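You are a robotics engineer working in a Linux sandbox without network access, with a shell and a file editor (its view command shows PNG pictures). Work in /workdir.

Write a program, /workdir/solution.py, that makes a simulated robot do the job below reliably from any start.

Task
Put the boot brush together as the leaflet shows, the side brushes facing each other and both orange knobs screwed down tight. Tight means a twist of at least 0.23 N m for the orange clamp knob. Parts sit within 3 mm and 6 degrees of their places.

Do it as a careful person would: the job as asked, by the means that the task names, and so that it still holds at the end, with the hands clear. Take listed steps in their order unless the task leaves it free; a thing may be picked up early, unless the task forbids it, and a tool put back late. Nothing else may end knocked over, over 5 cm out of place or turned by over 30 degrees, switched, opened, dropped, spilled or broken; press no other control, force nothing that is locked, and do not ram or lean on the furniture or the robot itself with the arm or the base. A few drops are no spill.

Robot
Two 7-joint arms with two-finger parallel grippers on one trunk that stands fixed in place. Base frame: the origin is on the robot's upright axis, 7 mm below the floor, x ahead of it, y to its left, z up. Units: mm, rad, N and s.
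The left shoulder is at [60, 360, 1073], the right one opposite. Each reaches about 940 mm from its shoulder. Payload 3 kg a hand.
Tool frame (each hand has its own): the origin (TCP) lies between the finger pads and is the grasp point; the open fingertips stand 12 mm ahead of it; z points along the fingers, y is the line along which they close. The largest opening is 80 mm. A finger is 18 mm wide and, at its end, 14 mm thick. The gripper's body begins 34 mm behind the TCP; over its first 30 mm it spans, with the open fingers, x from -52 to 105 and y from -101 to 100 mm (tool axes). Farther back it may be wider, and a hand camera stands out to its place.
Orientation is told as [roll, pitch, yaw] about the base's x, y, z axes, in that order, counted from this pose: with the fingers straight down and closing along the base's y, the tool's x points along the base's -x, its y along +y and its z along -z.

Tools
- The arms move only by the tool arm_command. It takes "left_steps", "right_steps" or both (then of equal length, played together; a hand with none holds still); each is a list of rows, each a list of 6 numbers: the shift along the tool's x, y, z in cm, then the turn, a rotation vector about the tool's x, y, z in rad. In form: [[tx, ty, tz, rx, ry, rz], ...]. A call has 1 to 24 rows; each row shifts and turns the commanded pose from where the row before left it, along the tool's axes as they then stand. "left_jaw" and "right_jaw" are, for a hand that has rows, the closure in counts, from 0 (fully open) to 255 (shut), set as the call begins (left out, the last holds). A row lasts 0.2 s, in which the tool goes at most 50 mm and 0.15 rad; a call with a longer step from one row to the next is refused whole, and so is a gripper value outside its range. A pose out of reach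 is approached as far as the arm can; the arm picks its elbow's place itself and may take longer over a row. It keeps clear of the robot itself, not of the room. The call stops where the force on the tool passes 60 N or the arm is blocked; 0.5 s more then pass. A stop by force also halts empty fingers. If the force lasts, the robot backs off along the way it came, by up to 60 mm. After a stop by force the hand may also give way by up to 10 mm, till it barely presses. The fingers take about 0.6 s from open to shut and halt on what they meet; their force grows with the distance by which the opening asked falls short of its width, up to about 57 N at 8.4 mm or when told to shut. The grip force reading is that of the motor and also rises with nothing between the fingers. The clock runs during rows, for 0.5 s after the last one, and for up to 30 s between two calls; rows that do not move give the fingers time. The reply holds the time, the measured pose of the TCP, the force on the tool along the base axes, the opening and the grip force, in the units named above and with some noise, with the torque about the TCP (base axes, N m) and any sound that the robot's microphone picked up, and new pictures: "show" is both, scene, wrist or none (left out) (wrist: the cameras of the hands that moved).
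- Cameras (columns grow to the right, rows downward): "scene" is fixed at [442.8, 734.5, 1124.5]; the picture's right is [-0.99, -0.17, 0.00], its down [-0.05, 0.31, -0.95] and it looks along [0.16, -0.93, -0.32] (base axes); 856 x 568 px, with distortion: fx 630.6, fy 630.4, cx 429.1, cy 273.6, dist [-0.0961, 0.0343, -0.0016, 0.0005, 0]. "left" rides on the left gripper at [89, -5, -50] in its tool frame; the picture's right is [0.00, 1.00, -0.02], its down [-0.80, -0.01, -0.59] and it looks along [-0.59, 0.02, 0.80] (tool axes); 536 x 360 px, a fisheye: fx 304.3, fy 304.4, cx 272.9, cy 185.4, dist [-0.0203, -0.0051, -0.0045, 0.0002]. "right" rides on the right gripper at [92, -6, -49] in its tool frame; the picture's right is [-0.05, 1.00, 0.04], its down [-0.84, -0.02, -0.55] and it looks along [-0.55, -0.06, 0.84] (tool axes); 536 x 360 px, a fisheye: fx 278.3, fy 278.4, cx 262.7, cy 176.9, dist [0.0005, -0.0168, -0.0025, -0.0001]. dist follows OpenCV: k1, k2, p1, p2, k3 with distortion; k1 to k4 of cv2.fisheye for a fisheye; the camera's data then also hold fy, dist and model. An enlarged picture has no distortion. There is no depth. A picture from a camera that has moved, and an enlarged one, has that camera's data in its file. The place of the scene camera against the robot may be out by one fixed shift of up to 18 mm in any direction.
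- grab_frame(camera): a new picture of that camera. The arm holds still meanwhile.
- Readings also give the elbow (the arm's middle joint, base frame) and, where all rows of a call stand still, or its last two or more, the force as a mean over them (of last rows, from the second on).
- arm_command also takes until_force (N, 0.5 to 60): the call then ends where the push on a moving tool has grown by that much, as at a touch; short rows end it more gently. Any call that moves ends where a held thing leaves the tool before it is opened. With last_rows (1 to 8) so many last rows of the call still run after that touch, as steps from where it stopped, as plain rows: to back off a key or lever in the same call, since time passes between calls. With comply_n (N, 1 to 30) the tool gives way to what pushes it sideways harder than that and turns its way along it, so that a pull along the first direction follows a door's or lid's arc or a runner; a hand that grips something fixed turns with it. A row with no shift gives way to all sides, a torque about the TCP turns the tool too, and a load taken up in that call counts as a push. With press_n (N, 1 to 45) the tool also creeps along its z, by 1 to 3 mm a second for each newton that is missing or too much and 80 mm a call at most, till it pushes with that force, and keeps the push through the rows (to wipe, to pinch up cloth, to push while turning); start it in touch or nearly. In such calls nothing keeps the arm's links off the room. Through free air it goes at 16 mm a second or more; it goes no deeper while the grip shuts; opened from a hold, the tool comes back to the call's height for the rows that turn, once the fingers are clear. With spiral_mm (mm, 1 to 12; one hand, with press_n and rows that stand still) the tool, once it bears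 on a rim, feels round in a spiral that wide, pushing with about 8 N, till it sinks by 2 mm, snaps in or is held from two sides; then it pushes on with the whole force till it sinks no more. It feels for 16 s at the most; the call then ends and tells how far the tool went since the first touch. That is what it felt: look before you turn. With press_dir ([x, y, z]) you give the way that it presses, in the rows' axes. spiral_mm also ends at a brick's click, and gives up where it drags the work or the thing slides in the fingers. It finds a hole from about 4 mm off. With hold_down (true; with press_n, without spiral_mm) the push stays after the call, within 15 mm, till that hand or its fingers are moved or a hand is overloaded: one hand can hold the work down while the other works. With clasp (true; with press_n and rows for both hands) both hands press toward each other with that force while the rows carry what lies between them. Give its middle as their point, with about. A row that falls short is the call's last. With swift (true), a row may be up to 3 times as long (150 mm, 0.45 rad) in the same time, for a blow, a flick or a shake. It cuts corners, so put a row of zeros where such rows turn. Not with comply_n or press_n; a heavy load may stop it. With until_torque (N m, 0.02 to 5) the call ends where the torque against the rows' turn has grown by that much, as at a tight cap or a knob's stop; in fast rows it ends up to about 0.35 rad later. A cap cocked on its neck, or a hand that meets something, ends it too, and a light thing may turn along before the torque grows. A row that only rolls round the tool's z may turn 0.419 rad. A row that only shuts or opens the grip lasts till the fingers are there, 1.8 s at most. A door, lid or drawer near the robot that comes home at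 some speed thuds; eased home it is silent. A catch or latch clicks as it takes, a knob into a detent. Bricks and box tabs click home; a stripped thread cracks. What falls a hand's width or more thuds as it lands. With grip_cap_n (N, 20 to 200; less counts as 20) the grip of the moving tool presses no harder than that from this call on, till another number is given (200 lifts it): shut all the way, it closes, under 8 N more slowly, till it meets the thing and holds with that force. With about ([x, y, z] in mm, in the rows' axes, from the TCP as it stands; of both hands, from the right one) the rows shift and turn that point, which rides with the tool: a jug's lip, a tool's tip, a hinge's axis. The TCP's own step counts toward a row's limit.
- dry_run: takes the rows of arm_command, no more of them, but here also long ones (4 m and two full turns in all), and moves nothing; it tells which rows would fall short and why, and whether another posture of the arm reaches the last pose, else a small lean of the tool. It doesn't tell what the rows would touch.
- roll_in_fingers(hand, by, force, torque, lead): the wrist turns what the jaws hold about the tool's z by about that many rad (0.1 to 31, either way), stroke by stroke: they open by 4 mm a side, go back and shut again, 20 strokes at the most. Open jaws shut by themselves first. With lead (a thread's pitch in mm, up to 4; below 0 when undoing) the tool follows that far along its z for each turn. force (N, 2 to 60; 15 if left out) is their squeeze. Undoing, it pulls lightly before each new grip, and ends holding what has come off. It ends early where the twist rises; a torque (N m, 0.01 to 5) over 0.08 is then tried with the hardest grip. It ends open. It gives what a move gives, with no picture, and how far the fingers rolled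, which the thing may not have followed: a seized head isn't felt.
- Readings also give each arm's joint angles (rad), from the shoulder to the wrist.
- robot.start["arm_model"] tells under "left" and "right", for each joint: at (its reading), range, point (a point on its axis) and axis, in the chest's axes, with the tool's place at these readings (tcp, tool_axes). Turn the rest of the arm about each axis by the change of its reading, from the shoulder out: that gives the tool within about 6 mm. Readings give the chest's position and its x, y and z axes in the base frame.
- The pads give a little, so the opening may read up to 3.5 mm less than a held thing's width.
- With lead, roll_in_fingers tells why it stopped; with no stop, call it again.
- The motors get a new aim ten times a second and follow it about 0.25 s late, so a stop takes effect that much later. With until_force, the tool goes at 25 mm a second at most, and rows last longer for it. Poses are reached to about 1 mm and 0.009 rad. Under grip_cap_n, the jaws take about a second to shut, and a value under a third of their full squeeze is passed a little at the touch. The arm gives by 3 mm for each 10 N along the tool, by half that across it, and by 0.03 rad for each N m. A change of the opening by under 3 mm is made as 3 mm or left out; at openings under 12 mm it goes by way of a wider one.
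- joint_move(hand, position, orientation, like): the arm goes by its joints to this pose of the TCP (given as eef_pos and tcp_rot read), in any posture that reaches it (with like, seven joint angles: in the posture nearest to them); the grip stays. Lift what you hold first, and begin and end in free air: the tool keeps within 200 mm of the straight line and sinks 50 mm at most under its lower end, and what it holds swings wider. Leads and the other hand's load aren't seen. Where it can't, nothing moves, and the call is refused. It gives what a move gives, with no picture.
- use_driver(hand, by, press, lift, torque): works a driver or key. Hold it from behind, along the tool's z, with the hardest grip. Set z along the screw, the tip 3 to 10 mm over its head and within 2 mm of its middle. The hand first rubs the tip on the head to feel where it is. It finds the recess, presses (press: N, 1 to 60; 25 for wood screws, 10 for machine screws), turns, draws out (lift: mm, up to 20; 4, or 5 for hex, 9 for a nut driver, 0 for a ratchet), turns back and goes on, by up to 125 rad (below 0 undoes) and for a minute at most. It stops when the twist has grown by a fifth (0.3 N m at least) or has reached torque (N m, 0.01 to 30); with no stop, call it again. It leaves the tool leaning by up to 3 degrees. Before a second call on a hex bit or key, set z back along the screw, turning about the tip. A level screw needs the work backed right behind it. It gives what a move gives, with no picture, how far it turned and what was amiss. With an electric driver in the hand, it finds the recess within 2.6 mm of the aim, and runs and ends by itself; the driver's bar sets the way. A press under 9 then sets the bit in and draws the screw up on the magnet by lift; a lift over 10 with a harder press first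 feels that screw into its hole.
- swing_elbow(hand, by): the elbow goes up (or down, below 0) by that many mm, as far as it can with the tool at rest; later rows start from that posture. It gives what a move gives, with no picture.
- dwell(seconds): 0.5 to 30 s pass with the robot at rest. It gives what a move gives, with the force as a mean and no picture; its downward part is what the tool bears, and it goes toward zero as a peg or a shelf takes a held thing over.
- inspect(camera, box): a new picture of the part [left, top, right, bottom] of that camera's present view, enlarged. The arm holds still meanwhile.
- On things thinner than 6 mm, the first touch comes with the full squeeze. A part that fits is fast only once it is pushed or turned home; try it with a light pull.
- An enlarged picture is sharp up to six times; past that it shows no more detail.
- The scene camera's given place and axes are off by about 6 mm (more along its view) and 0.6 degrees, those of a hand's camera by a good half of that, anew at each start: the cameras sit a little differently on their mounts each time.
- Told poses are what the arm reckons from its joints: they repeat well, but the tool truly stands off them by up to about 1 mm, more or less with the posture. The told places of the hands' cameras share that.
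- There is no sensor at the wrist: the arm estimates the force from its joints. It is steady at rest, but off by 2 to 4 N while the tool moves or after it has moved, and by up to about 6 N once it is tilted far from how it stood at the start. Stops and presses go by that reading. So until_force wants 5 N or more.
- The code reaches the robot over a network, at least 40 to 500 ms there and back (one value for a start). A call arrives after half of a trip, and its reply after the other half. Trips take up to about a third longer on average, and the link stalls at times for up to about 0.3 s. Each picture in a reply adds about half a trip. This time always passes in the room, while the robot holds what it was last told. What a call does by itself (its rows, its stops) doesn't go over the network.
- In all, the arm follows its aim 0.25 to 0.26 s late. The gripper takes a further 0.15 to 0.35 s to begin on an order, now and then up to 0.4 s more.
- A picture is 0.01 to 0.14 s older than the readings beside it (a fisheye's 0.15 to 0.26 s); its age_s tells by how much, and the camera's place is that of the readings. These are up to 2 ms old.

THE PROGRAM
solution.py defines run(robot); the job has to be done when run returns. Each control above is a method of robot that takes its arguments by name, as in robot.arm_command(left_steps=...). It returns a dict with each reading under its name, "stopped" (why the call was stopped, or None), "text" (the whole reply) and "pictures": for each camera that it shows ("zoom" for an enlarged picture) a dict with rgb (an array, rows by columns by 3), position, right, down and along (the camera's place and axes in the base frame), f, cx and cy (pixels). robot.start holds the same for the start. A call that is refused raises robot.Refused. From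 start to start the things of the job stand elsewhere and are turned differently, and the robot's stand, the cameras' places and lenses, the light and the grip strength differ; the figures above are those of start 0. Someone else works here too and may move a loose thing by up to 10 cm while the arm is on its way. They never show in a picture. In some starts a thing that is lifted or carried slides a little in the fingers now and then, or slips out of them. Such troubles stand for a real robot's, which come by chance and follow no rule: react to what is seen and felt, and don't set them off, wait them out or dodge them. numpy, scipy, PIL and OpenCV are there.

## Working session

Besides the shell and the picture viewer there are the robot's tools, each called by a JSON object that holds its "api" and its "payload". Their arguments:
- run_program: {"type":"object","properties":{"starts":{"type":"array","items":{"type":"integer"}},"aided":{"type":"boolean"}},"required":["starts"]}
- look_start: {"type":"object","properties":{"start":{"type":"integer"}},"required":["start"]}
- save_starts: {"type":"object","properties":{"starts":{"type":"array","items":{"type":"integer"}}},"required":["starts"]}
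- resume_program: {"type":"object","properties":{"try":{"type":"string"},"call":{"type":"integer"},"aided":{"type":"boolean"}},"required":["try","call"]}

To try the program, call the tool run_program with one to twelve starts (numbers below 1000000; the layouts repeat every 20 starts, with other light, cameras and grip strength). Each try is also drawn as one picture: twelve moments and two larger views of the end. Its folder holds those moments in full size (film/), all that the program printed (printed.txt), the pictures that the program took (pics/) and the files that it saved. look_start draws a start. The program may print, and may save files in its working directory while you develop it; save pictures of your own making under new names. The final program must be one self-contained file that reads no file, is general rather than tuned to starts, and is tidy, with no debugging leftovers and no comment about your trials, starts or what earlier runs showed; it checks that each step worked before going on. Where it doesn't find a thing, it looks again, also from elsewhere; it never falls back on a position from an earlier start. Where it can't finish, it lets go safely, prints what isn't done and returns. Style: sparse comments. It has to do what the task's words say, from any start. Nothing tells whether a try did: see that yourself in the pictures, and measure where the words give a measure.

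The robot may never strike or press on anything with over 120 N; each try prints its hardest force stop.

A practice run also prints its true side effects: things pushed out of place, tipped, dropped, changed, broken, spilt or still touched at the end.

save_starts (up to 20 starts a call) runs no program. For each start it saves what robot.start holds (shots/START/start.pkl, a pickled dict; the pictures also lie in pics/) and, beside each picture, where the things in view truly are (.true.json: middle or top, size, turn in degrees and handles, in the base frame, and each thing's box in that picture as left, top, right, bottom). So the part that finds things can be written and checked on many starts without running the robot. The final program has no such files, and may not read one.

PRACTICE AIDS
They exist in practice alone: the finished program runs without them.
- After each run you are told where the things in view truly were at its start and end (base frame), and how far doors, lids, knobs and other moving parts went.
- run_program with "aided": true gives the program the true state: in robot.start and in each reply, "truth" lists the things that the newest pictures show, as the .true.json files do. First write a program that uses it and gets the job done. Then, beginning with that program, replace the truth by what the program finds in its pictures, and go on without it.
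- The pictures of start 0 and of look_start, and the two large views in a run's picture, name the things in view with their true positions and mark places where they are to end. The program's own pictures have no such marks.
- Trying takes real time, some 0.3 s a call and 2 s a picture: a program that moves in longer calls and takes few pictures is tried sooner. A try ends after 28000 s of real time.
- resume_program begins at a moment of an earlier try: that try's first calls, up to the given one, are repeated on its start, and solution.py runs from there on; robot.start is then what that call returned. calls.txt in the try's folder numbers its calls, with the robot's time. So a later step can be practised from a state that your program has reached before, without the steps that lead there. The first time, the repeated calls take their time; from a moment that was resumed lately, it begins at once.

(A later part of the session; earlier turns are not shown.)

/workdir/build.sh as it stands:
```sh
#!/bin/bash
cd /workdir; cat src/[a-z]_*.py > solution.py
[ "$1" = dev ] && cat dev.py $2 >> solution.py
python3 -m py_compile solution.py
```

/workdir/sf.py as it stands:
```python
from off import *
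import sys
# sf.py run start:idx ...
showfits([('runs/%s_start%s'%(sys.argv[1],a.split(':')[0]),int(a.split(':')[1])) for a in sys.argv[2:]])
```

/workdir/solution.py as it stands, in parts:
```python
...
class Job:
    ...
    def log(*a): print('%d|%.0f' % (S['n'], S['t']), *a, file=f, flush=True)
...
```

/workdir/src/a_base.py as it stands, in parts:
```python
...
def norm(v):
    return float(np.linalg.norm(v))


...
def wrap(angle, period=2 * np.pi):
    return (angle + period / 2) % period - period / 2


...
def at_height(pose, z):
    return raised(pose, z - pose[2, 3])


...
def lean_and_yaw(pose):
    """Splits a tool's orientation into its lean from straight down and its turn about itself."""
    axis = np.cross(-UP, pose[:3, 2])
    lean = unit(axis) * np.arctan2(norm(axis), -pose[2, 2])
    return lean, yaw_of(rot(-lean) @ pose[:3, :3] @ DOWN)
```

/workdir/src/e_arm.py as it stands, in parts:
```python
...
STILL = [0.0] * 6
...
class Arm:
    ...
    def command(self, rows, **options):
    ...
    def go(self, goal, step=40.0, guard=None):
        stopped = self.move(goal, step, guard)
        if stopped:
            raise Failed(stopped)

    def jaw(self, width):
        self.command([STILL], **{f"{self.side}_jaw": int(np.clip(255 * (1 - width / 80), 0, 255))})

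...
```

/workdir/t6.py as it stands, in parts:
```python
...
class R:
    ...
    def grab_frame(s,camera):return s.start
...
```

```bash
cd /workdir && cat > fl.sh <<'E'
#!/bin/bash
# fl.sh run  : list first-level failures
for d in runs/$1_start*; do echo "== ${d##*start}: $(grep -n 'FAILED' $d/log.txt | awk -F'[:|]' '$2!=p{print;p=$2}' | sed 's/! FAILED //; s/; the commanded.*//; s/stopped in row//; s/the force on the tool changed by as much as was asked/GUARD/' | cut -c1-110 | tr '\n' ';')"; done
E
cat > lg.sh <<'E'
#!/bin/bash
# lg.sh run start from to
sed -n "$3,$4p" runs/$1_start$2/log.txt | sed "s/; the commanded.*//; s/; the comm.*//; s/stopped in row/STOP/; s/the force on the tool changed by as much as was asked/GUARD/; s/(\(left\|right\) hand)://; s/'//g; s/until_//g; s/  */ /g; s/\[ /[/g; s/, / /g; s/-0\. /0 /g; s/ 0\. / 0 /g; s/ 0\. / 0 /g; s/ tilt 0//" | cut -c1-${5:-190}
E
chmod +x fl.sh lg.sh; ./fl.sh 018; n=$(grep -n "> start_knob" runs/018_start0/log.txt | head -1 | cut -d: -f1); ./lg.sh 018 0 $n $((n+22)); echo ...; n=$(grep -n "< tighten True" runs/018_start0/log.txt | head -1 | cut -d: -f1); ./lg.sh 018 0 $((n-24)) $((n+3))
```

```text
== 0: 
== 11: 151:79|169 approach the riser is not where it was;275:141|282 check_seat the riser does not sit right;
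== 13: 207:109|240 line_up the base is not where it was;485:277|584 check_seat the base is not where it was;
== 15: 589:373|748 check_seat the base is not where it was;608:387|767 survey the base is not in sight;625:399|782 survey the base is not in sight;642:411|798 survey the base is not in sight;661:423|815 survey the base is not in sight;676:435|833 survey the base is not in sight;
== 3: 198:102|242 line_up  5 (left hand): the held thing left the tool;401:208|490 line_up the base is not where it was;
== 8: 208:110|224 line_up the base is not where it was;292:154|301 check_seat the riser does not sit right;378:195|377 take  2 (left hand): GUARD;576:325|630 check_seat the base is not where it was;
188|385 > start_knob left knob[590.2 13.1 828.8] y37.5 t0.0
189|386 cmd l 2 {force: 7} [588.5 11.9 860.5] [0.0 0.0 1.047] F [-0.1 -0.8 -1.1] Tz 0.24 w 29.2 
190|390 cmd l 16 {force: 6} [588.6 12.6 849.9] [0.0 0.0 1.045] F [0.7 0.1 -1.7] Tz 0.42 w 29.2 STOP 14 GUARD
190|390 < start_knob True
190|390 > screw_down left knob[590.2 13.1 828.8] y37.5 t0.0
191|394 cmd l 13 {press_n: 6 torque: 0.35} [589.4 12.6 848.7] [0.0 0.002 2.37] F [-0.4 1.0 4.2] Tz 0.11 w 29.2 
191|394 > regrip left 
192|395 cmd l 2 [589.4 12.6 848.7] [0.0 0.001 2.368] F [1.0 0.5 2.8] Tz 0.08 w 29.2 
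193|397 cmd l 1 {left_jaw: 117} [589.4 12.6 848.7] [0.002 0.001 2.368] F [1.0 -2.8 -1.8] Tz 0.1 w 43.2 
194|399 cmd l 4 [587.9 14.1 853.7] [0.002 0.001 2.368] F [0.4 -2.4 -1.5] Tz -0.11 w 43.2 
195|402 cmd l 12 [588.9 13.3 853.4] [0.0 0.003 0.806] F [0.5 -1.9 -0.9] Tz -0.04 w 43.2 
196|404 cmd l 1 {left_jaw: 255} [588.7 13.1 853.2] [0.0 0.004 0.8] F [-0.6 -2.2 -1.9] Tz -0.06 w 29.2 
197|407 cmd l 12 {press_n: 6 torque: 0.35} [589.0 13.7 852.6] [0.002 0.002 -1.976] F [0.1 -1.6 -0.8] Tz 0.18 w 29.2 STOP 8 the torque grew by the amount asked
198|409 cmd l 5 {press_n: 6 torque: 0.35} [589.1 12.8 852.4] [0.002 0.003 2.367] F [0.0 -0.3 3.8] Tz 0.04 w 29.2 
198|409 > regrip left 
199|410 cmd l 2 [589.1 12.9 852.4] [0.002 0.003 2.367] F [1.0 -2.4 1.9] Tz 0.04 w 29.2 
200|412 cmd l 1 {left_jaw: 117} [589.2 12.9 852.4] [0.002 0.003 2.367] F [1.5 -1.1 -1.8] Tz 0.02 w 42.9 
201|413 cmd l 2 [589.1 13.8 851.7] [-0.004 -0.003 2.366] F [1.7 -0.6 -1.9] Tz -0.03 w 42.9 
202|416 cmd l 12 [589.0 14.1 851.7] [-0.002 0.0 0.799] F [-0.5 -1.3 -0.3] Tz 0.11 w 42.9 
203|418 cmd l 1 {left_jaw: 255} [589.1 13.8 851.7] [-0.002 0.0 0.791] F [0.4 -2.3 -0.4] Tz 0.1 w 29.2 
204|422 cmd l 12 {press_n: 6 torque: 0.35} [588.3 13.9 851.2] [0.002 -0.002 2.365] F [-3.9 0.2 4.6] Tz -0.18 w 29.2 
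204|422 > regrip left 
205|423 cmd l 2 [588.3 13.9 851.2] [0.002 -0.002 2.367] F [-3.5 -0.1 3.0] Tz -0.19 w 29.2 
...
218|453 cmd l 1 {left_jaw: 118} [588.5 13.6 850.7] [0.002 0.001 2.372] F [2.2 -0.9 -0.1] Tz 0.08 w 42.9 
219|454 cmd l 2 [588.7 13.5 849.7] [0.002 0.001 2.372] F [1.0 -1.0 0.2] Tz 0.11 w 42.9 
220|457 cmd l 12 [588.8 13.8 850.2] [-0.006 0.0 0.808] F [1.0 -2.4 -2.0] Tz 0.07 w 42.9 
221|459 cmd l 1 {left_jaw: 255} [589.0 13.9 850.4] [0.0 -0.004 0.801] F [0.8 -1.2 -1.1] Tz 0.03 w 28.9 
222|463 cmd l 12 {press_n: 6 torque: 0.35} [588.5 13.9 849.5] [0.0 -0.004 2.365] F [-2.8 1.1 4.2] Tz -0.05 w 28.9 
222|463 > regrip left 
223|464 cmd l 2 [588.5 13.9 849.5] [0.002 -0.004 2.363] F [-2.4 0.1 0.4] Tz -0.02 w 28.9 
224|466 cmd l 1 {left_jaw: 118} [588.5 13.9 849.5] [0.002 -0.004 2.363] F [1.5 -1.5 -2.1] Tz -0.02 w 42.9 
225|468 cmd l 2 [589.4 14.0 848.5] [-0.005 0.002 2.363] F [1.9 -1.7 -2.4] Tz 0.04 w 42.9 
226|471 cmd l 12 [589.3 14.0 849.0] [-0.005 -0.004 0.804] F [1.6 -1.7 -0.9] Tz -0.11 w 42.9 
227|473 cmd l 1 {left_jaw: 255} [588.9 13.8 849.0] [-0.005 -0.003 0.796] F [0.6 -1.9 -0.5] Tz -0.1 w 28.9 
228|479 cmd l 12 {press_n: 6 torque: 0.35} [588.2 13.7 848.3] [0.0 0.004 -3.108] F [1.2 0.9 -0.4] Tz -0.14 w 29.2 STOP 11 the torque grew by the amount asked
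228|479 > regrip left 
229|480 cmd l 2 [588.0 14.6 848.2] [0.0 0.0 -3.108] F [-2.8 0.4 3.5] Tz -0.19 w 28.9 
230|482 cmd l 1 {left_jaw: 117} [587.8 14.8 848.1] [-0.003 0.002 -3.108] F [0.5 -1.9 -1.1] Tz -0.09 w 43.2 
231|483 cmd l 2 [588.7 13.4 849.1] [-0.004 0.002 -3.117] F [2.1 -1.8 -2.0] Tz -0.08 w 43.2 
232|486 cmd l 10 [588.7 14.4 849.4] [0.0 0.002 0.825] F [1.0 -2.0 -0.1] Tz 0.07 w 43.2 
233|488 cmd l 1 {left_jaw: 255} [588.1 14.3 849.3] [0.003 0.002 0.819] F [-3.3 4.9 2.4] Tz -0.12 w 28.9 
233|488 > tighten left
234|489 cmd l 2 {press_n: 14} [588.0 14.2 849.2] [0.005 0.0 0.728] F [-9.8 7.3 15.4] Tz 0.09 w 28.9 
235|490 cmd l 2 {press_n: 14} [588.0 14.2 849.0] [0.003 -0.002 0.63] F [-4.1 4.2 13.8] Tz 0.53 w 28.9 
236|491 cmd l 2 {press_n: 14} [588.0 14.2 848.9] [0.004 -0.002 0.534] F [-7.3 6.2 14.6] Tz 0.68 w 28.9 
237|492 cmd l 2 {press_n: 14} [588.0 14.2 848.8] [0.004 -0.003 0.438] F [-7.0 4.3 15.2] Tz 0.61 w 29.2 
238|494 cmd l 4 [588.3 14.0 848.7] [0.004 -0.002 0.426] F [-2.4 3.2 3.7] Tz -0.13 w 29.2 
238|494 < tighten True
238|494 > release left
239|496 cmd l 1 {left_jaw: 110} [588.3 14.0 848.7] [0.003 -0.001 0.428] F [1.5 -2.1 -0.9] Tz -0.15 w 45.1 
240|498 cmd l 5 [588.8 13.7 875.5] [0.003 -0.002 0.419] F [0.6 -1.2 -1.0] Tz -0.05 w 45.1 
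```

```bash
cd /workdir && n=589; ./lg.sh 018 15 $((n-95)) $((n)) 150 | grep -v "jaw\|cmd . 2 \[" 
```

```text
294|611 cmd r 12 {press_n: 6 torque: 0.35} [774.2 -227.1 851.4] [0.004 0.0 -1.583] F [-4.1 0.9 6.2] Tz -0.05 w 30.4 
294|611 > regrip right 
298|617 cmd r 12 [774.3 -226.9 853.2] [-0.004 0.002 3.138] F [-0.7 -0.5 0.9] Tz -0.1 w 44.6 
300|623 cmd r 12 {press_n: 6 torque: 0.35} [774.1 -227.6 851.9] [0.002 -0.002 -1.59] F [-2.4 1.9 3.5] Tz 0.0 w 30.4 
300|623 > regrip right 
304|629 cmd r 12 [773.8 -227.0 850.6] [0.002 0.004 3.133] F [-0.7 0.4 -0.4] Tz -0.1 w 44.3 
306|635 cmd r 12 {press_n: 6 torque: 0.35} [774.1 -227.6 849.5] [0.0 -0.002 -1.581] F [-3.0 -0.3 6.2] Tz -0.09 w 30.4 
306|635 > regrip right 
310|641 cmd r 12 [773.9 -227.8 851.5] [0.0 0.0 3.138] F [-1.2 0.6 -0.4] Tz -0.03 w 44.3 
312|647 cmd r 12 {press_n: 6 torque: 0.35} [774.0 -227.6 849.6] [0.0 0.0 -1.581] F [-3.4 -0.4 5.9] Tz -0.1 w 30.4 
312|647 > regrip right 
316|653 cmd r 12 [773.8 -227.5 850.2] [-0.004 0.0 3.137] F [-0.5 1.0 -0.3] Tz -0.17 w 44.3 
318|659 cmd r 12 {press_n: 6 torque: 0.35} [773.9 -228.1 849.0] [-0.002 -0.002 -1.581] F [-2.9 -1.5 5.2] Tz -0.14 w 30.4 
318|659 > regrip right 
322|665 cmd r 12 [774.2 -227.5 848.9] [-0.002 0.002 3.138] F [-0.7 0.6 0.5] Tz -0.03 w 44.3 
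324|672 cmd r 24 {press_n: 6 torque: 0.35} [773.9 -227.8 848.3] [0.0 0.0 0.262] F [-4.1 0.3 6.1] Tz 0.03 w 30.4 
325|676 cmd r 16 {press_n: 6 torque: 0.35} [774.1 -227.6 847.7] [-0.007 0.0 -1.583] F [-1.7 -1.6 5.4] Tz -0.07 w 30.4 
325|676 > regrip right 
329|682 cmd r 12 [773.9 -227.9 847.1] [0.0 0.007 3.136] F [-0.3 0.0 0.2] Tz -0.13 w 44.3 
331|689 cmd r 24 {press_n: 6 torque: 0.35} [774.4 -228.0 847.3] [0.018 0.002 0.26] F [-2.0 -0.3 5.0] Tz -0.08 w 30.4 
332|693 cmd r 16 {press_n: 6 torque: 0.35} [774.7 -228.1 846.7] [0.016 0.003 -1.578] F [-2.2 -2.9 5.7] Tz -0.08 w 30.4 
332|693 > regrip right 
336|700 cmd r 12 [774.0 -227.8 846.0] [-0.002 0.002 3.134] F [-1.1 0.3 -0.1] Tz -0.07 w 44.3 
338|707 cmd r 24 {press_n: 6 torque: 0.35} [775.5 -227.5 845.6] [0.002 0.002 0.262] F [3.0 0.3 4.8] Tz -0.1 w 30.4 
339|709 cmd r 16 {press_n: 6 torque: 0.35} [775.1 -228.0 845.6] [0.002 -0.002 -0.305] F [-1.7 -1.1 2.9] Tz -0.33 w 30.4 STOP 6 the torque grew by the 
339|709 > regrip right 
343|714 cmd r 8 [774.6 -227.4 847.8] [0.002 0.004 2.841] F [-1.0 0.5 0.2] Tz -0.03 w 44.3 
344|716 > tighten right
345|717 cmd r 2 {press_n: 14} [775.0 -227.8 847.5] [0.004 0.005 2.75] F [-6.5 -1.3 14.9] Tz 0.07 w 30.4 
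346|718 cmd r 2 {press_n: 14} [776.2 -227.2 847.2] [0.002 0.003 2.651] F [-4.6 -0.8 12.1] Tz 0.39 w 30.4 
347|719 cmd r 2 {press_n: 14} [776.3 -227.1 847.2] [0.002 0.005 2.557] F [-3.7 -1.5 13.3] Tz 0.8 w 30.4 
348|720 cmd r 2 {press_n: 14} [776.8 -226.1 847.2] [0.0 0.005 2.454] F [0.0 3.3 8.8] Tz 0.39 w 30.4 
349|721 cmd r 2 {press_n: 14} [776.5 -226.2 847.1] [-0.001 0.005 2.347] F [0.6 0.9 14.4] Tz 0.09 w 30.4 
350|722 cmd r 2 {press_n: 14} [777.0 -226.5 847.1] [-0.004 0.004 2.246] F [0.0 1.1 16.0] Tz 0.29 w 30.4 
351|723 cmd r 2 {press_n: 14} [777.1 -226.6 847.0] [-0.002 0.004 2.15] F [-0.2 0.3 11.1] Tz 0.19 w 30.4 
352|724 cmd r 2 {press_n: 14} [777.1 -226.8 847.2] [-0.002 0.005 2.054] F [2.1 -0.4 12.1] Tz 0.37 w 30.4 
353|725 cmd r 3 [776.2 -227.3 846.9] [-0.002 0.004 2.049] F [1.8 0.4 8.6] Tz 0.28 w 30.4 
353|725 < tighten False
354|726 cmd r 24 {press_n: 6 torque: 0.35} [776.2 -227.8 846.9] [-0.002 0.002 2.035] F [-1.3 0.3 0.4] Tz -0.1 w 30.4 STOP 2 the torque grew by the amo
354|726 > regrip right 
359|732 > tighten right
360|734 cmd r 2 {press_n: 14} [777.4 -225.3 847.1] [0.0 0.009 2.74] F [-0.5 3.5 13.3] Tz 0.26 w 30.4 
361|734 cmd r 2 {press_n: 14} [777.6 -225.3 847.0] [-0.002 0.007 2.641] F [-3.3 -1.3 15.1] Tz 0.33 w 30.4 
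362|736 cmd r 2 {press_n: 14} [777.6 -225.4 846.9] [-0.002 0.009 2.536] F [-1.6 1.6 17.8] Tz 0.28 w 30.4 
363|736 cmd r 2 {press_n: 14} [777.6 -225.4 846.8] [-0.005 0.009 2.444] F [-0.3 2.5 10.6] Tz 0.62 w 30.4 
364|738 cmd r 2 {press_n: 14} [777.4 -225.0 846.7] [-0.005 0.007 2.344] F [-4.8 1.1 12.1] Tz 0.44 w 30.4 
365|739 cmd r 2 {press_n: 14} [778.3 -224.7 846.8] [-0.007 0.007 2.241] F [-4.2 0.9 14.8] Tz 0.32 w 30.4 
366|740 cmd r 4 [777.3 -225.3 846.5] [-0.005 0.004 2.234] F [1.1 2.5 7.9] Tz 0.21 w 30.4 
366|740 < tighten True
366|740 > release right
368|744 cmd r 5 [776.0 -227.6 871.6] [-0.002 0.004 2.222] F [-0.1 1.4 -0.4] Tz -0.2 w 42.5 
369|745 cmd r 3 [775.9 -226.7 899.6] [-0.002 0.004 2.222] F [-1.3 0.7 0.1] Tz -0.16 w 42.5 
369|745 > check_seat right knob
372|748 cmd r 3 [791.6 -162.2 906.5] [0.004 -0.001 2.344] F [-1.8 0.7 -0.7] Tz -0.09 w 42.5 
373|748 fit#107 track_base base sup 0.16 n 166 d [1.8 3.3 0 0 0 -0.5] [765.6 -130.4 743.8] y96.3 t0.0 ERR [-84.4 35.6 3.1] 57.3
373|748 fit#108 track_base base sup 0.14 n 141 d [0.9 13.3 0 0 0 -2.8] [764.7 -120.4 743.8] y94.1 t0.0 ERR [-85.3 45.6 3.1] 55.1
373|748 ! FAILED check_seat the base is not where it was
```

View /workdir/runs/018_start15/film.png

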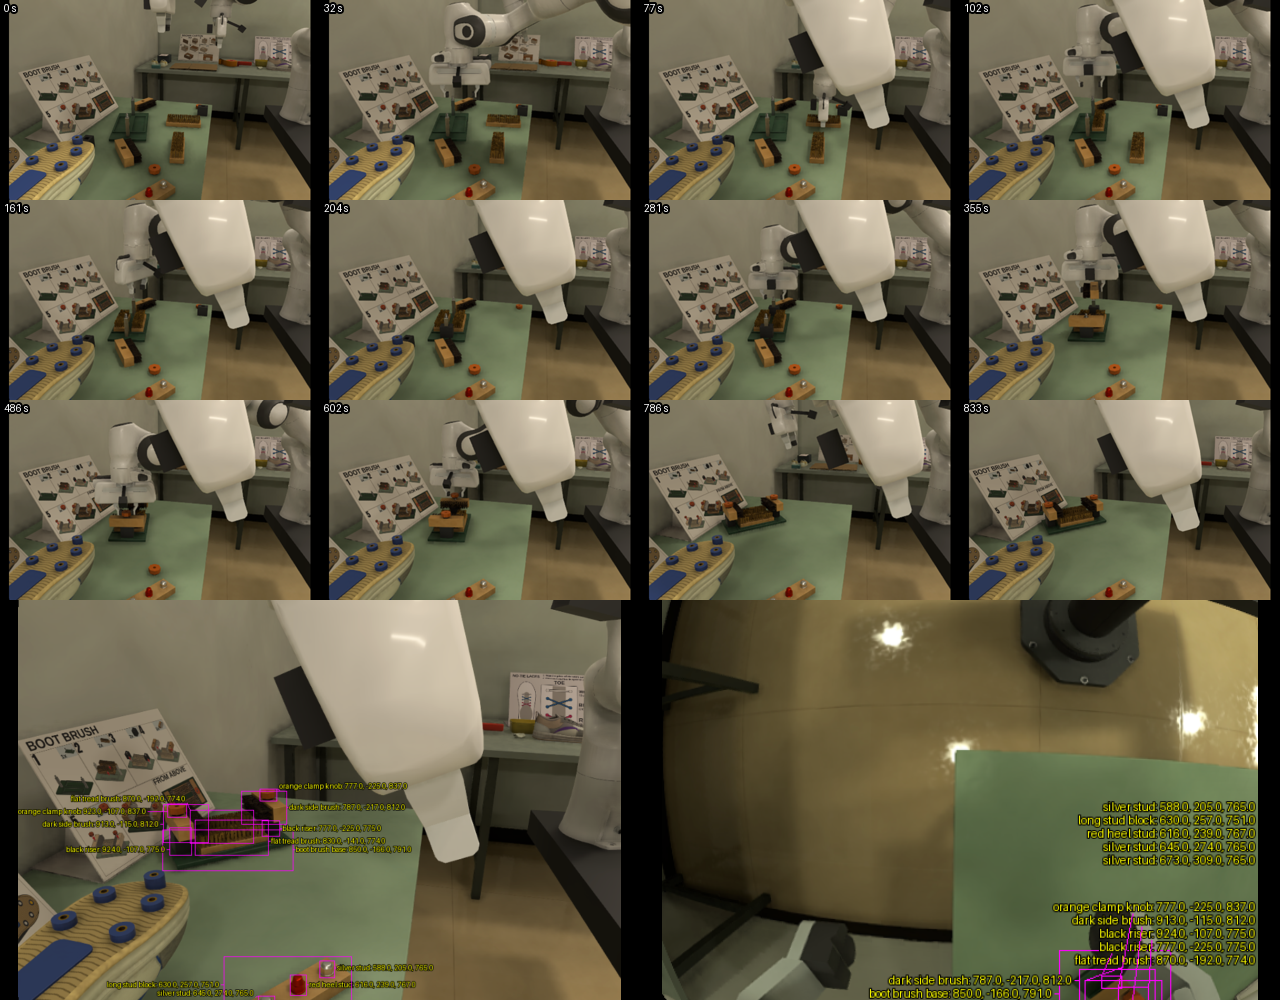

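```bash
cd /workdir && cat > e8.py <<'E'

def run(robot):
    arm = Arm(robot, 'right')
    def rep(tag):
        r = robot.grab_frame(camera='right'); T = r['truth']
        k = min((t for t in T if 'knob' in t['name']), key=lambda t: norm(arm.pose[:3, 3] - t['centre']))
        b = [t for t in T if 'brush base' in t['name']]
        print(tag, 'yaw %.1f' % np.degrees(lean_and_yaw(arm.pose)[1]), 'lag %.3f' % wrap(lean_and_yaw(arm.pose)[1] - lean_and_yaw(arm.aim)[1]), 'T %.2f' % arm.twist, 'F', np.round(arm.force), 'p', np.round(arm.pose[:3, 3], 1), 'w', arm.width, 'k', k['yaw'], 'b', b and b[0]['yaw'], flush=True)
    rep('0')
    arm.command([STILL] * 3, press_n=35); rep('p')
    for i in range(10):
        arm.command([[0, 0, 0, 0, 0, 0.05]] * 2, press_n=35); rep(i)
    arm.go(at_height(arm.aim, arm.pose[2, 3]), 2); rep('u')
    arm.jaw(45); rep('o')
E
./build.sh dev e8.py; sed -n 342,346p runs/018_start15/calls.txt | cut -c1-100
```

```text
342 711.8 s arm_command
343 714.2 s arm_command
344 715.9 s arm_command
345 717.0 s arm_command
346 718.0 s arm_command
```

{"api": "resume_program", "payload": {"try": "018_start15", "call": 344, "aided": true}}

```text
start 15: the program ran to its end; ended at 734 s after 28 calls; force stops 0; side effects: the hand isn't clear of brush base; picture: runs/019_start15/film.png
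truly, at the start (base frame, mm): boot brush base middle [768.0, -138.0, 791.0], turned 100.0 degrees; flat tread brush middle [570.0, 12.0, 762.0], turned -87.0 degrees; black riser middle [861.0, 49.0, 764.0], turned 0.0 degrees; dark side brush middle [721.0, 60.0, 758.0], turned -147.0 degrees; flat tread brush middle [565.0, -190.0, 762.0], turned 2.0 degrees; black riser middle [487.0, -309.0, 764.0], turned -96.0 degrees; dark side brush middle [761.0, -355.0, 758.0], turned 150.0 degrees; orange clamp knob middle [623.0, 131.0, 751.0], turned 147.0 degrees; orange clamp knob middle [502.0, -386.0, 751.0], turned -163.0 degrees; silver stud middle [588.0, 205.0, 765.0], turned -129.0 degrees; red heel stud middle [616.0, 239.0, 767.0], turned -129.0 degrees; silver stud middle [645.0, 274.0, 765.0], turned -129.0 degrees; long stud block middle [630.0, 257.0, 751.0], turned -129.0 degrees
truly, at the end (base frame, mm): boot brush base middle [816.0, -139.0, 791.0], turned 67.0 degrees; flat tread brush middle [846.0, -152.0, 774.0], turned 67.0 degrees; black riser middle [779.0, -225.0, 775.0], turned 67.0 degrees; dark side brush middle [784.0, -214.0, 812.0], turned 67.0 degrees; flat tread brush middle [786.0, -126.0, 774.0], turned 67.0 degrees; black riser middle [854.0, -52.0, 775.0], turned -114.0 degrees; dark side brush middle [848.0, -64.0, 812.0], turned -113.0 degrees; orange clamp knob middle [779.0, -225.0, 837.0], turned 40.0 degrees; orange clamp knob middle [853.0, -53.0, 837.0], turned 142.0 degrees; boot brush leaflet middle [1006.0, -155.0, 866.0], turned -99.0 degrees; silver stud middle [645.0, 274.0, 765.0], turned -129.0 degrees; silver stud middle [673.0, 309.0, 765.0], turned -129.0 degrees; red heel stud middle [616.0, 239.0, 767.0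], turned -129.0 degrees; short stud block middle [674.0, 497.0, 751.0], turned -86.0 degrees; long stud block middle [630.0, 257.0, 751.0], turned -129.0 degrees; silver stud middle [588.0, 205.0, 765.0], turned -129.0 degrees
0 yaw 162.6 lag 0.000 T -0.02 F [ 0.  2. -1.] p [ 774.7 -227.8  847.5] w 30.4 k 95.0 b 96.0
p yaw 162.9 lag 0.005 T -0.16 F [-9. -2. 29.] p [ 776.9 -227.3  847.3] w 30.4 k 95.0 b 97.0
0 yaw 157.8 lag 0.016 T 0.48 F [-11.  -2.  35.] p [ 777.4 -227.3  847.4] w 30.4 k 90.0 b 97.0
1 yaw 152.4 lag 0.022 T 0.46 F [-7. -1. 32.] p [ 777.6 -227.3  847.3] w 30.4 k 85.0 b 97.0
2 yaw 147.1 lag 0.029 T 0.62 F [-8. -4. 38.] p [ 777.7 -227.3  847.2] w 30.4 k 80.0 b 96.0
3 yaw 140.6 lag 0.016 T 0.54 F [-0.  0. 33.] p [ 779.6 -226.   847. ] w 30.4 k 74.0 b 91.0
4 yaw 135.7 lag 0.030 T 0.65 F [-3. -1. 37.] p [ 779.5 -226.1  846.8] w 30.4 k 69.0 b 91.0
5 yaw 129.0 lag 0.014 T 0.23 F [ 1.  2. 34.] p [ 779.9 -225.1  846.7] w 30.4 k 63.0 b 86.0
6 yaw 123.9 lag 0.025 T 0.83 F [-1. -3. 37.] p [ 780.2 -226.7  846.3] w 30.4 k 58.0 b 82.0
7 yaw 118.5 lag 0.030 T 0.66 F [ 0.  3. 31.] p [ 780.4 -225.2  846.3] w 30.4 k 53.0 b 77.0
8 yaw 112.4 lag 0.024 T 0.37 F [-0. -1. 34.] p [ 780.4 -226.8  846.4] w 30.4 k 47.0 b 72.0
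9 yaw 106.8 lag 0.026 T 0.35 F [ 0.  0. 32.] p [ 780.6 -225.5  846.1] w 30.7 k 41.0 b 67.0
u yaw 106.0 lag 0.006 T 0.69 F [-0. -1. 21.] p [ 779.1 -225.7  846. ] w 30.7 k 40.0 b 67.0
o yaw 106.1 lag 0.008 T -0.06 F [-2.  0. -1.] p [ 778.7 -225.5  845.9] w 45.6 k 40.0 b 67.0
```

```bash
cd /workdir && ./lg.sh 018 13 202 207; ./lg.sh 018 13 482 485; echo; ./lg.sh 018 3 192 198; ./lg.sh 018 3 396 401; echo; ./lg.sh 018 8 203 208; ./lg.sh 018 8 288 292;  ./lg.sh 018 8 367 378; ./lg.sh 018 8 573 576; echo; ./lg.sh 018 11 272 275
```

```text
109|240 > check_hold right 
109|240 fit#66 check_hold riser sup 0.82 n 34 d [0.1 0.7 0 0 0 0 ] [638.6 -66.9 861. ] y55.3 t0.1 ERR [-0.5 1.1 -1.9] 0.3
109|240 fit#67 check_hold riser sup 0.82 n 34 d [-0.1 0.7 0.3 0 0.5 0 ] [638.6 -66.9 860.7] y55.3 t0.5 ERR [-0.2 1. -2.2] 0.3
109|240 fit#68 track_base base sup 0.57 n 117 d [-0.5 0.8 0 0 0 0.2] [691.2 9.8 745.8] y55.5 t0.0 ERR [0.2 0.8 -0.3] -0.5
109|240 fit#69 track_base base sup 0.57 n 117 d [-0.5 0.8 0 0 0 0.2] [691.2 9.8 745.8] y55.5 t0.0 ERR [0.2 0.8 -0.3] -0.5
109|240 ! FAILED line_up the base is not where it was
276|584 cmd l 6 [652.0 0.3 908.9] [-0.002 0.005 0.206] F [0.8 1.7 -0.8] Tz -0.04 w 41.1 
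277|584 fit#124 track_base base sup 0.60 n 131 d [-1.3 2.9 0 0 0 1.5] [689.9 12.3 745.8] y57.0 t0.0 ERR [-0.1 -0.7 -0.3] -0.0
277|584 fit#125 track_base base sup 0.61 n 130 d [-1.3 2.9 0 0 0 1.6] [689.9 12.3 745.8] y57.0 t0.0 ERR [-0.1 -0.7 -0.3] -0.0
277|584 ! FAILED check_seat the base is not where it was

99|235 cmd l 2 {force: 12} [562.3 86.0 825.1] [0.002 0.003 -1.18] F [0.7 0.5 1.2] Tz -0.07 w 60.0 
100|238 cmd l 3 {force: 10} [562.4 86.0 780.1] [0.002 0.003 -1.18] F [-0.2 1.9 1.7] Tz -0.04 w 60.0 
101|240 cmd l 1 {left_jaw: 255} [562.3 85.7 780.2] [0.003 -0.002 -1.18] F [-0.1 0.3 1.8] Tz -0.03 w 42.2 
101|240 > fit left riser riser[609. -164.8 756.2] y88.6 t0.0
101|240 > line_up left riser riser[609. -164.8 756.2] y88.6 t0.0
102|242 cmd l 8 [562.3 86.3 866.2] [0.003 -0.003 -1.178] F [-0.7 0.2 -0.2] Tz 0.02 w 32.3 STOP 5 the held thing left the tool
102|242 ! FAILED line_up STOP 5 the held thing left the tool
208|490 > check_hold right 
208|490 fit#121 check_hold knob sup 0.93 n 30 d [0 0 0 0 0 0.] [606.6 -166.3 857. ] y-136.8 t0.1 ERR [0.6 0.7 0.2] 0.2
208|490 fit#122 check_hold knob sup 0.94 n 32 d [-1.4 0.1 0.9 0 -1.1 0 ] [605.2 -167. 856.2] y-136.8 t1.0 ERR [-0.7 0 -0.7] 0.2
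208|490 fit#123 track_base base sup 0.48 n 89 d [0.5 0.1 0 0 0 -0.1] [610. -74.7 744.8] y88.2 t0.0 ERR [-1. -0.7 0.6] 0.2
208|490 fit#124 track_base base sup 0.48 n 89 d [0.5 0.1 0 0 0 -0.1] [610. -74.7 744.8] y88.2 t0.0 ERR [-1. -0.7 0.6] 0.2
208|490 ! FAILED line_up the base is not where it was

110|224 > check_hold left 
110|224 fit#65 check_hold riser sup 0.79 n 43 d [-0.2 0.7 0 0 0 0 ] [659.3 -97.3 862.6] y92.0 t0.0 ERR [-0.7 0.7 2.1] 0.0
110|224 fit#66 check_hold riser sup 0.79 n 43 d [-0.4 0.7 0.3 0 0 0 ] [659.5 -97.2 862.3] y92.0 t0.0 ERR [-0.5 0.8 1.8] 0.0
110|224 fit#67 track_base base sup 0.58 n 122 d [-0.8 0.8 0 0 0 0 ] [654.9 -1.7 745.6] y92.2 t0.0 ERR [-0.1 1.3 3.7] 0.2
110|224 fit#68 track_base base sup 0.58 n 122 d [-0.8 0.8 0 0 0 0 ] [654.9 -1.7 745.6] y92.2 t0.0 ERR [-0.1 1.3 3.7] 0.2
110|224 ! FAILED line_up the base is not where it was
153|301 cmd r 4 [615.7 -8.4 910.1] [0.0 -0.002 0.162] F [0.6 -0.7 -0.9] Tz -0.06 w 43.5 
154|301 fit#94 track_base base sup 0.90 n 134 d [0.3 0.3 0 0 0 0 ] [655.7 -1.5 745.6] y92.2 t0.0 ERR [0.7 1.5 3.7] 0.2
154|301 fit#95 track_base base sup 0.90 n 134 d [0.3 0.3 0 0 0 0 ] [655.7 -1.5 745.6] y92.2 t0.0 ERR [0.7 1.5 3.7] 0.2
154|301 fit#96 sits riser sup 0.53 n 120 d [-1.9 0.3 3.3 0 0 -0.4] [657.5 -96.2 761. ] y91.8 t0.0 ERR [-1.5 1.8 5.5] -0.2
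154|301 ! FAILED check_seat the riser does not sit right
188|363 < next_move left cost 3.3 open 75 at [478. 2. 766.] lean [0. 0 0.] -> seat [660. -98.5 800.7] y92.4 t0.0
189|365 cmd l 1 {left_jaw: 15} [694.1 7.6 910.4] [-0.002 -0.004 -2.838] F [-0.4 0.1 -0.5] Tz 0.1 w 75.7 
190|367 cmd l 6 [477.9 1.8 905.9] [0.001 0.0 -3.126] F [0.8 -0.4 1.6] Tz 0.01 w 75.7 
191|371 cmd l 4 {force: 12} [478.2 1.9 825.5] [0.001 0.0 -3.126] F [0.5 -0.2 0.3] Tz 0.34 w 75.7 
192|371 fit#126 approach side brush sup 0.81 n 70 d [0.5 -0.2 0 0 0 -0.1] [478.8 14.9 745.6] y-89.4 t0.0 ERR [0 -0.1 1.7] -0.4
192|371 > next_move 
192|371 < next_move left cost 0.0 open 75 at [479. 2. 766.] lean [0. 0 0.] -> seat [660. -98.5 800.7] y92.4 t0.0
192|371 > take 
193|373 cmd l 1 {left_jaw: 15} [478.2 1.9 825.6] [0.001 0.0 -3.126] F [0.5 -0.2 0.4] Tz 0.31 w 75.7 
194|374 cmd l 2 {force: 12} [479.1 1.5 825.8] [0.001 0.0 -3.126] F [0.6 -0.8 0.2] Tz 0.22 w 75.7 
195|377 cmd l 3 {force: 10} [479.3 1.6 788.1] [-0.002 0.0 -3.126] F [-0.2 -0.8 1.1] Tz 0.33 w 75.7 STOP 2 GUARD
195|377 ! FAILED take STOP 2 GUARD
324|630 cmd l 6 [614.9 -9.7 909.2] [0.004 0.0 0.166] F [0.0 -0.5 0.9] Tz -0.05 w 46.7 
325|630 fit#161 track_base base sup 0.60 n 112 d [-0.5 1. 0 0 0 0.2] [654.3 -1.9 745.6] y92.3 t0.0 ERR [-0.7 0.1 3.7] 0.3
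325|630 fit#162 track_base base sup 0.73 n 88 d [-0.3 1. 0 0 0 0.3] [654.4 -1.9 745.6] y92.4 t0.0 ERR [-0.6 0.1 3.7] 0.4
325|630 ! FAILED check_seat the base is not where it was

141|282 fit#99 track_base base sup 1.00 n 123 d [-0.3 0 0 0 0 0 ] [619.1 22.1 740.9] y160.1 t0.0 ERR [0.1 0.1 0.8] 0.1
141|282 fit#100 track_base base sup 1.00 n 123 d [-0.3 0 0 0 0 0 ] [619.1 22.1 740.9] y160.1 t0.0 ERR [0.1 0.1 0.8] 0.1
141|282 fit#101 sits riser sup 0.71 n 110 d [-1.8 -1.4 3.5 0 0 -2.3] [706.4 -11.7 756.4] y157.7 t0.0 ERR [-1.6 -0.7 2.9] -3.3
141|282 ! FAILED check_seat the riser does not sit right
```

```bash
cd /workdir && python3 sf.py 018 13:68 3:123 8:67 8:96 11:101 13:124; grep "find_base" runs/018_start8/log.txt | cut -c1-170
```

```text
30|54   fit#2 find_base base sup 0.99 n 264 d [-0.2  0.3  0.3 -0.4 -0.3  0.1] [646.3  -5.4 750.8] y92.3 t0.5 ERR [-9.  -2.   8.7] 0.3 tilt 0
30|54   fit#3 find_base base sup 0.93 n 252 d [ 0.3  0.5 -0.4 -0.3  0.3  0.1] [646.3  -5.1 750.1] y92.3 t0.4 ERR [-8.4 -1.9  8. ] 0.3 tilt 0
30|54   fit#4 find_base base sup 0.81 n 222 d [-1.5 -3.3  3.5 -0.2 -0.3 -0.1] [645.1  -8.8 753.9] y92.1 t0.4 ERR [-10.2  -5.6  11.8] 0.1 tilt 0
30|54   fit#5 find_base base sup 0.95 n 264 d [-0.2 -0.2  0.5  0.3 -0.3 -0.2] [646.3  -5.3 751. ] y92.0 t0.4 ERR [-9.  -2.6  8.9] 0.0 tilt 0
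30|54   fit#6 find_base base sup 0.94 n 253 d [-0.1  0.   0.2  0.2  0.1 -0.1] [646.   -5.2 750.6] y92.1 t0.2 ERR [-8.9 -2.3  8.6] 0.1 tilt 0
30|54   fit#7 find_base base sup 0.81 n 224 d [-1.5  3.6  3.9  0.4 -0.1  0.2] [644.8  -1.4 754.4] y92.4 t0.4 ERR [-10.2   1.3  12.3] 0.4 tilt 0
30|54   fit#8 find_base base sup 0.41 n 228 d [ 5.8  1.2 -4.   0.2  0.2 -0. ] [651.8  -3.9 746.5] y92.2 t0.3 ERR [-3.  -1.1  4.4] 0.2 tilt 0
30|54   fit#9 find_base base sup 0.91 n 255 d [ 4.4 11.3 -4.7  0.3  0.1 -0.3] [650.6   6.3 745.8] y91.9 t0.4 ERR [-4.3  9.   3.7] -0.1 tilt 0
30|54   fit#10 find_base base sup 0.97 n 234 d [ 4.6 -5.2 -4.5 -0.3 -0.  -0.3] [650.9 -10.8 746. ] y91.9 t0.3 ERR [-4.1 -7.5  3.9] -0.1 tilt 0
30|54   fit#11 find_base base sup 0.86 n 227 d [16.8  7.6 -3.5  0.3 -0.3  0.1] [663.3   2.6 747. ] y92.3 t0.4 ERR [8.1 5.3 4.9] 0.3 tilt 0
30|54   fit#12 find_base base sup 1.00 n 252 d [ 9.3 -5.4 -3.5 -0.5 -0.1  0.2] [655.7 -11.2 747. ] y92.4 t0.5 ERR [ 0.5 -7.7  4.9] 0.4 tilt 0
30|54   fit#13 find_base base sup 1.00 n 234 d [ 1.8  7.  -4.3  0.3  0.3  0.2] [647.8   2.  746.2] y92.4 t0.5 ERR [-6.9  4.7  4.1] 0.4 tilt 0
30|54   fit#14 find_base base sup 0.95 n 229 d [-0.1 -0.9  0.   0.   0.   0. ] [655.5  -3.3 745.6] y92.2 t0.0 ERR [ 0.5 -0.3  3.7] 0.2 tilt 0
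30|54   fit#15 find_base base sup 0.90 n 255 d [-0.1  0.5  0.   0.   0.   0. ] [655.4  -1.8 745.6] y92.2 t0.0 ERR [0.4 1.2 3.7] 0.2 tilt 0
30|54   fit#16 find_base base sup 0.96 n 234 d [ 0.2 -0.   0.   0.   0.   0. ] [655.7  -2.3 745.6] y92.2 t0.0 ERR [0.7 0.7 3.7] 0.2 tilt 0
30|54   fit#17 find_base base sup 0.85 n 227 d [0.1 0.1 0.  0.  0.  0. ] [655.6  -2.2 745.6] y92.2 t0.0 ERR [0.6 0.8 3.7] 0.2 tilt 0
30|54   fit#18 find_base base sup 1.00 n 253 d [-0.   0.2  0.   0.   0.   0. ] [655.5  -2.1 745.6] y92.2 t0.0 ERR [0.5 0.9 3.7] 0.2 tilt 0
30|54   fit#19 find_base base sup 1.00 n 234 d [0.  0.1 0.  0.  0.  0. ] [655.6  -2.3 745.6] y92.2 t0.0 ERR [0.6 0.7 3.7] 0.2 tilt 0
```

View /workdir/tmp/a.png

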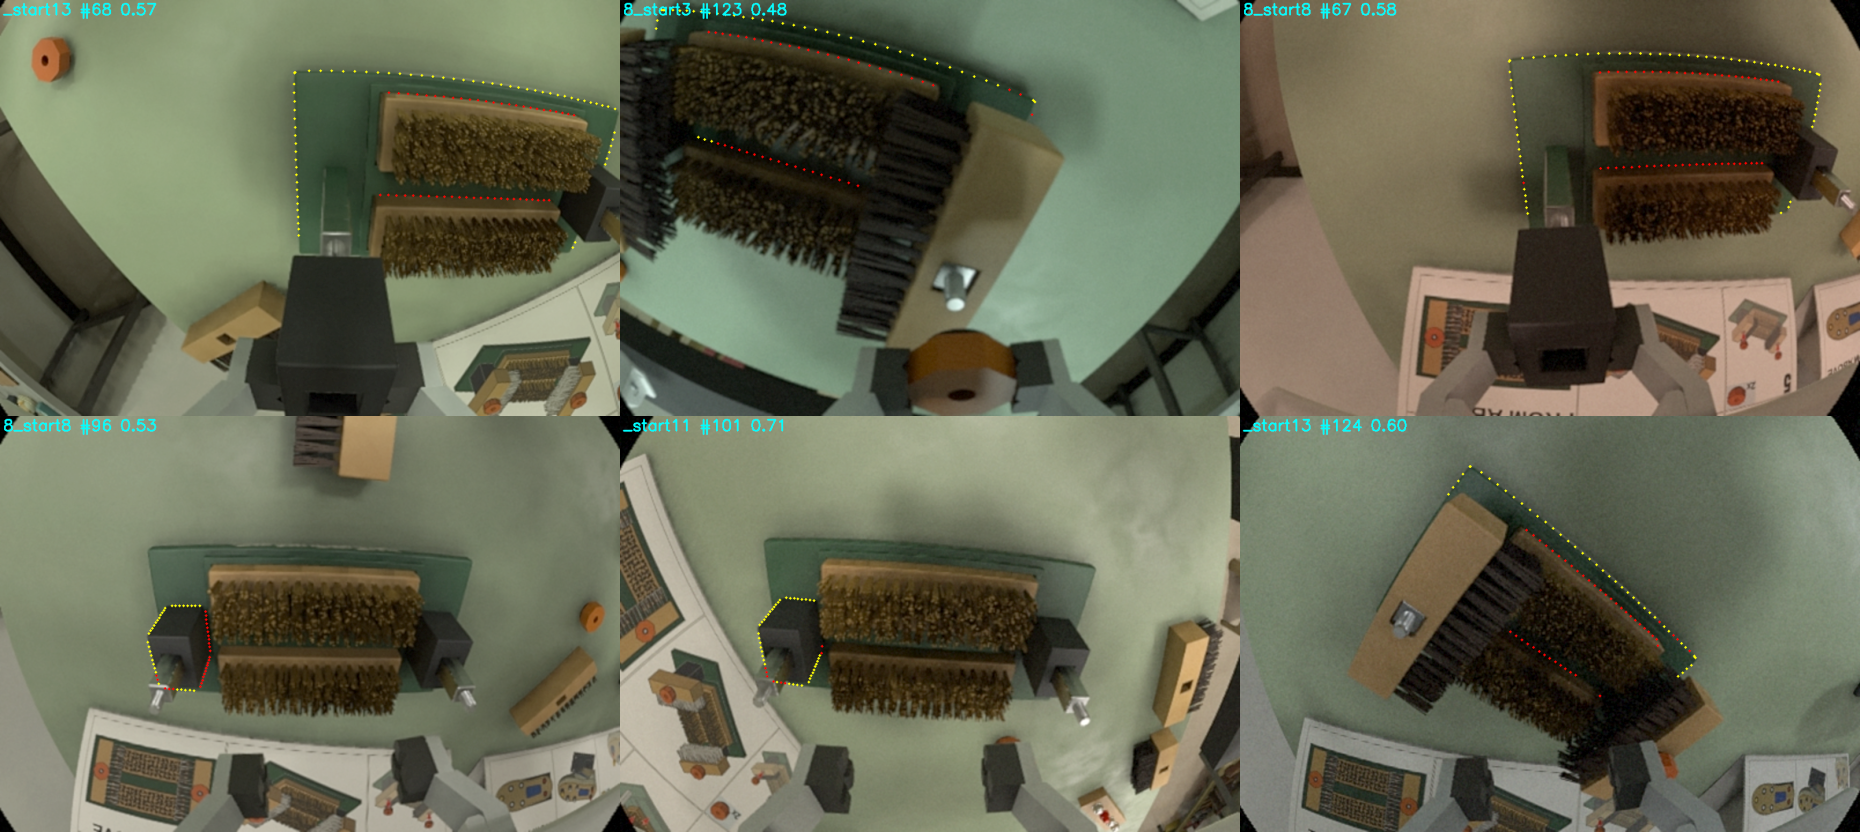

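```bash
cd /workdir && ./lg.sh 018 8 379 440 170 | grep -i "side brush\|next_move\|force: 10" | head -14; for s in 0 3 8 11 13 15; do echo == $s; grep -A7 "> start_knob" runs/018_start$s/log.txt | grep -v "screw_down\|regrip\|torque\|jaw\|cmd . 2 " | sed "s/; the comm.*//; s/stopped in row/STOP/; s/the force on the tool changed by as much as was asked/GUARD/; s/(\(left\|right\) hand)://; s/'//g; s/until_//g; s/  */ /g; s/\] \[.*\] F/] F/" | cut -c1-170; done
```

```text
212|401 fit#135 sits side brush sup 0.12 n 441 d [-4.7 0.9 -10.6 0 0 -0.3] [655. -96.7 790.1] y91.9 t0.0 ERR [2.6 -161.7 -7.9] -0.1
212|401 fit#136 find_upright side brush sup 0.96 n 469 d [0.8 2.1 0 0 0 -1.1] [481.1 67.1 745.6] y-91.1 t0.0 ERR [-0.2 0.1 1.7] -0.1
212|401 fit#137 find_upright side brush sup 0.36 n 341 d [3.3 -0.8 0 0 0 0.1] [498.8 411.8 745.6] y15.1 t0.0 ERR [30.3 361.2 1.7] -73.9
212|401 fit#138 find_upright side brush sup 0.29 n 335 d [-2.9 14.3 0 0 0 4.3] [828.6 -227.6 745.6] y49.3 t0.0 ERR [185.1 -295.7 -52.3] -42.7
212|401 fit#139 find_upright side brush sup 0.30 n 392 d [3.3 0.3 0 0 0 1. ] [510.7 368.7 745.6] y16.0 t0.0 ERR [42.3 318.3 1.7] -73.0
212|401 > step side brush
212|401 > next_move 
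212|401 < next_move left cost 2.9 open 75 at [481. 54. 766.] lean [0. 0 0.] -> seat [659.8 -97.6 800.7] y92.2 t0.0
216|415 fit#144 approach side brush sup 0.95 n 100 d [-0.7 0.5 0 0 0 0 ] [480.4 67.6 745.6] y-91.1 t0.0 ERR [-0.8 0.6 1.7] -0.1
216|415 > next_move 
216|415 < next_move left cost -0.5 open 75 at [480. 55. 766.] lean [0. 0 0.] -> seat [659.8 -97.6 800.7] y92.2 t0.0
219|420 cmd l 3 {force: 10} [480.5 54.9 765.3] [-0.004 -0.002 -0.019] F [0.5 0.2 0.6] Tz 0.17 w 75.7 
220|422 > fit left side brush side brush[659.8 -97.6 800.7] y92.2 t0.0
220|422 > line_up left side brush side brush[659.8 -97.6 800.7] y92.2 t0.0
== 0
188|385 > start_knob left knob[590.2 13.1 828.8] y37.5 t0.0
190|390 cmd l 16 {force: 6} [588.6, 12.6, 849.9] F [0.7, 0.1, -1.7] Tz 0.42 w 29.2 STOP 14 GUARD
190|390 < start_knob True
--
261|538 > start_knob right knob[765.1 -9.6 828.8] y-143.1 t0.0
263|543 cmd r 16 {force: 6} [764.7, -10.2, 855.9] F [1.0, 1.1, 0.0] Tz 0.3 w 29.2 STOP 12 GUARD
263|543 > feel_in right 
264|548 cmd r 5 {press_n: 9, spiral_mm: 3} [766.7, -11.0, 850.4] F [3.1, 2.2, 3.0] Tz 0.13 w 29.2 STOP 5 it sank and bears again, or is held from two sides
265|550 cmd r 5 {force: 6} [766.7, -11.0, 850.4] F [2.6, 1.5, 3.0] Tz 0.12 w 29.2 STOP 5 GUARD
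265|550 < start_knob True
== 3
248|587 > start_knob right knob[ 607. -165.8 828.1] y178.2 t0.0
250|592 cmd r 16 {force: 6} [606.5, -165.4, 853.9] F [1.9, 0.4, 2.1] Tz 0.02 w 29.3 STOP 11 GUARD
250|592 < start_knob True
--
338|804 > start_knob left knob[613. 16.4 828.1] y87.4 t0.0
340|809 cmd l 15 {force: 6} [614.0, 17.4, 854.6] F [-0.1, 1.3, 2.6] Tz 0.11 w 29.6 STOP 10 GUARD
340|809 > feel_in left 
341|818 cmd l 5 {press_n: 9, spiral_mm: 3} [614.8, 16.2, 851.9] F [-3.0, 1.0, 3.3] Tz -0.01 w 29.6 STOP 5 it sank and bears again, or is held from two sides
342|820 cmd l 8 {force: 6} [614.8, 16.2, 851.9] F [-2.3, 0.5, 3.0] Tz -0.02 w 29.6 STOP 5 GUARD
342|820 < start_knob True
== 8
251|484 > start_knob left knob[651.3 92.1 832.7] y-132.9 t0.0
253|488 cmd l 16 {force: 6} [651.6, 91.4, 857.4] F [-0.7, 0.0, 1.5] Tz 0.29 w 30.4 STOP 12 GUARD
253|488 < start_knob True
255|494 cmd l 3 [651.9, 91.6, 856.6] F [-0.3, 0.0, 3.8] Tz 0.23 w 30.4 
--
353|682 > start_knob right knob[659.4 -97.3 832.7] y-132.6 t0.0
355|686 cmd r 15 {force: 6} [659.7, -96.4, 857.0] F [1.1, 1.2, 1.1] Tz -0.13 w 30.7 STOP 11 GUARD
355|686 < start_knob True
== 11
217|422 > start_knob right knob[530.5 54.8 827.8] y-110.1 t0.0
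219|426 cmd r 15 {force: 6} [531.7, 56.4, 855.8] F [-0.7, -0.2, 0.4] Tz 0.07 w 30.5 STOP 10 GUARD
219|426 > feel_in right 
220|429 cmd r 5 {press_n: 9, spiral_mm: 3} [530.9, 55.8, 850.4] F [0.9, -1.0, 1.6] Tz 0.08 w 30.5 STOP 5 it sank and bears again, or is held from two sides
221|430 cmd r 5 {force: 6} [530.9, 55.8, 850.4] F [0.7, -0.4, 1.1] Tz 0.08 w 30.5 STOP 5 GUARD
221|430 < start_knob True
--
296|580 > start_knob left knob[708. -11.1 827.8] y160.2 t0.0
298|585 cmd l 16 {force: 6} [707.3, -11.4, 850.3] F [-0.4, 2.1, -2.1] Tz 0.2 w 30.5 STOP 13 GUARD
298|585 < start_knob True
== 13
214|459 > start_knob left knob[744. 86.1 831. ] y55.4 t0.0
216|464 cmd l 16 {force: 6} [743.5, 85.1, 852.9] F [1.1, 0.1, -1.5] Tz 0.1 w 30.0 STOP 13 GUARD
216|464 < start_knob True
--
306|645 > start_knob right knob[639.3 -65.7 831. ] y-122.9 t0.0
308|650 cmd r 15 {force: 6} [639.5, -65.1, 852.3] F [1.3, -0.9, -0.4] Tz 0.15 w 30.0 STOP 12 GUARD
308|650 < start_knob True
== 15
191|401 > start_knob right knob[752.6 -41.9 829.5] y97.8 t0.0
193|406 cmd r 15 {force: 6} [752.7, -42.4, 856.7] F [0.7, 0.4, 0.6] Tz -0.04 w 30.4 STOP 12 GUARD
193|406 < start_knob True
--
279|578 > start_knob right knob[ 775. -226.6 829.5] y51.9 t0.0
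281|582 cmd r 15 {force: 6} [774.5, -227.4, 853.5] F [-1.3, 0.2, 0.6] Tz -0.01 w 30.4 STOP 9 GUARD
281|582 < start_knob True
```

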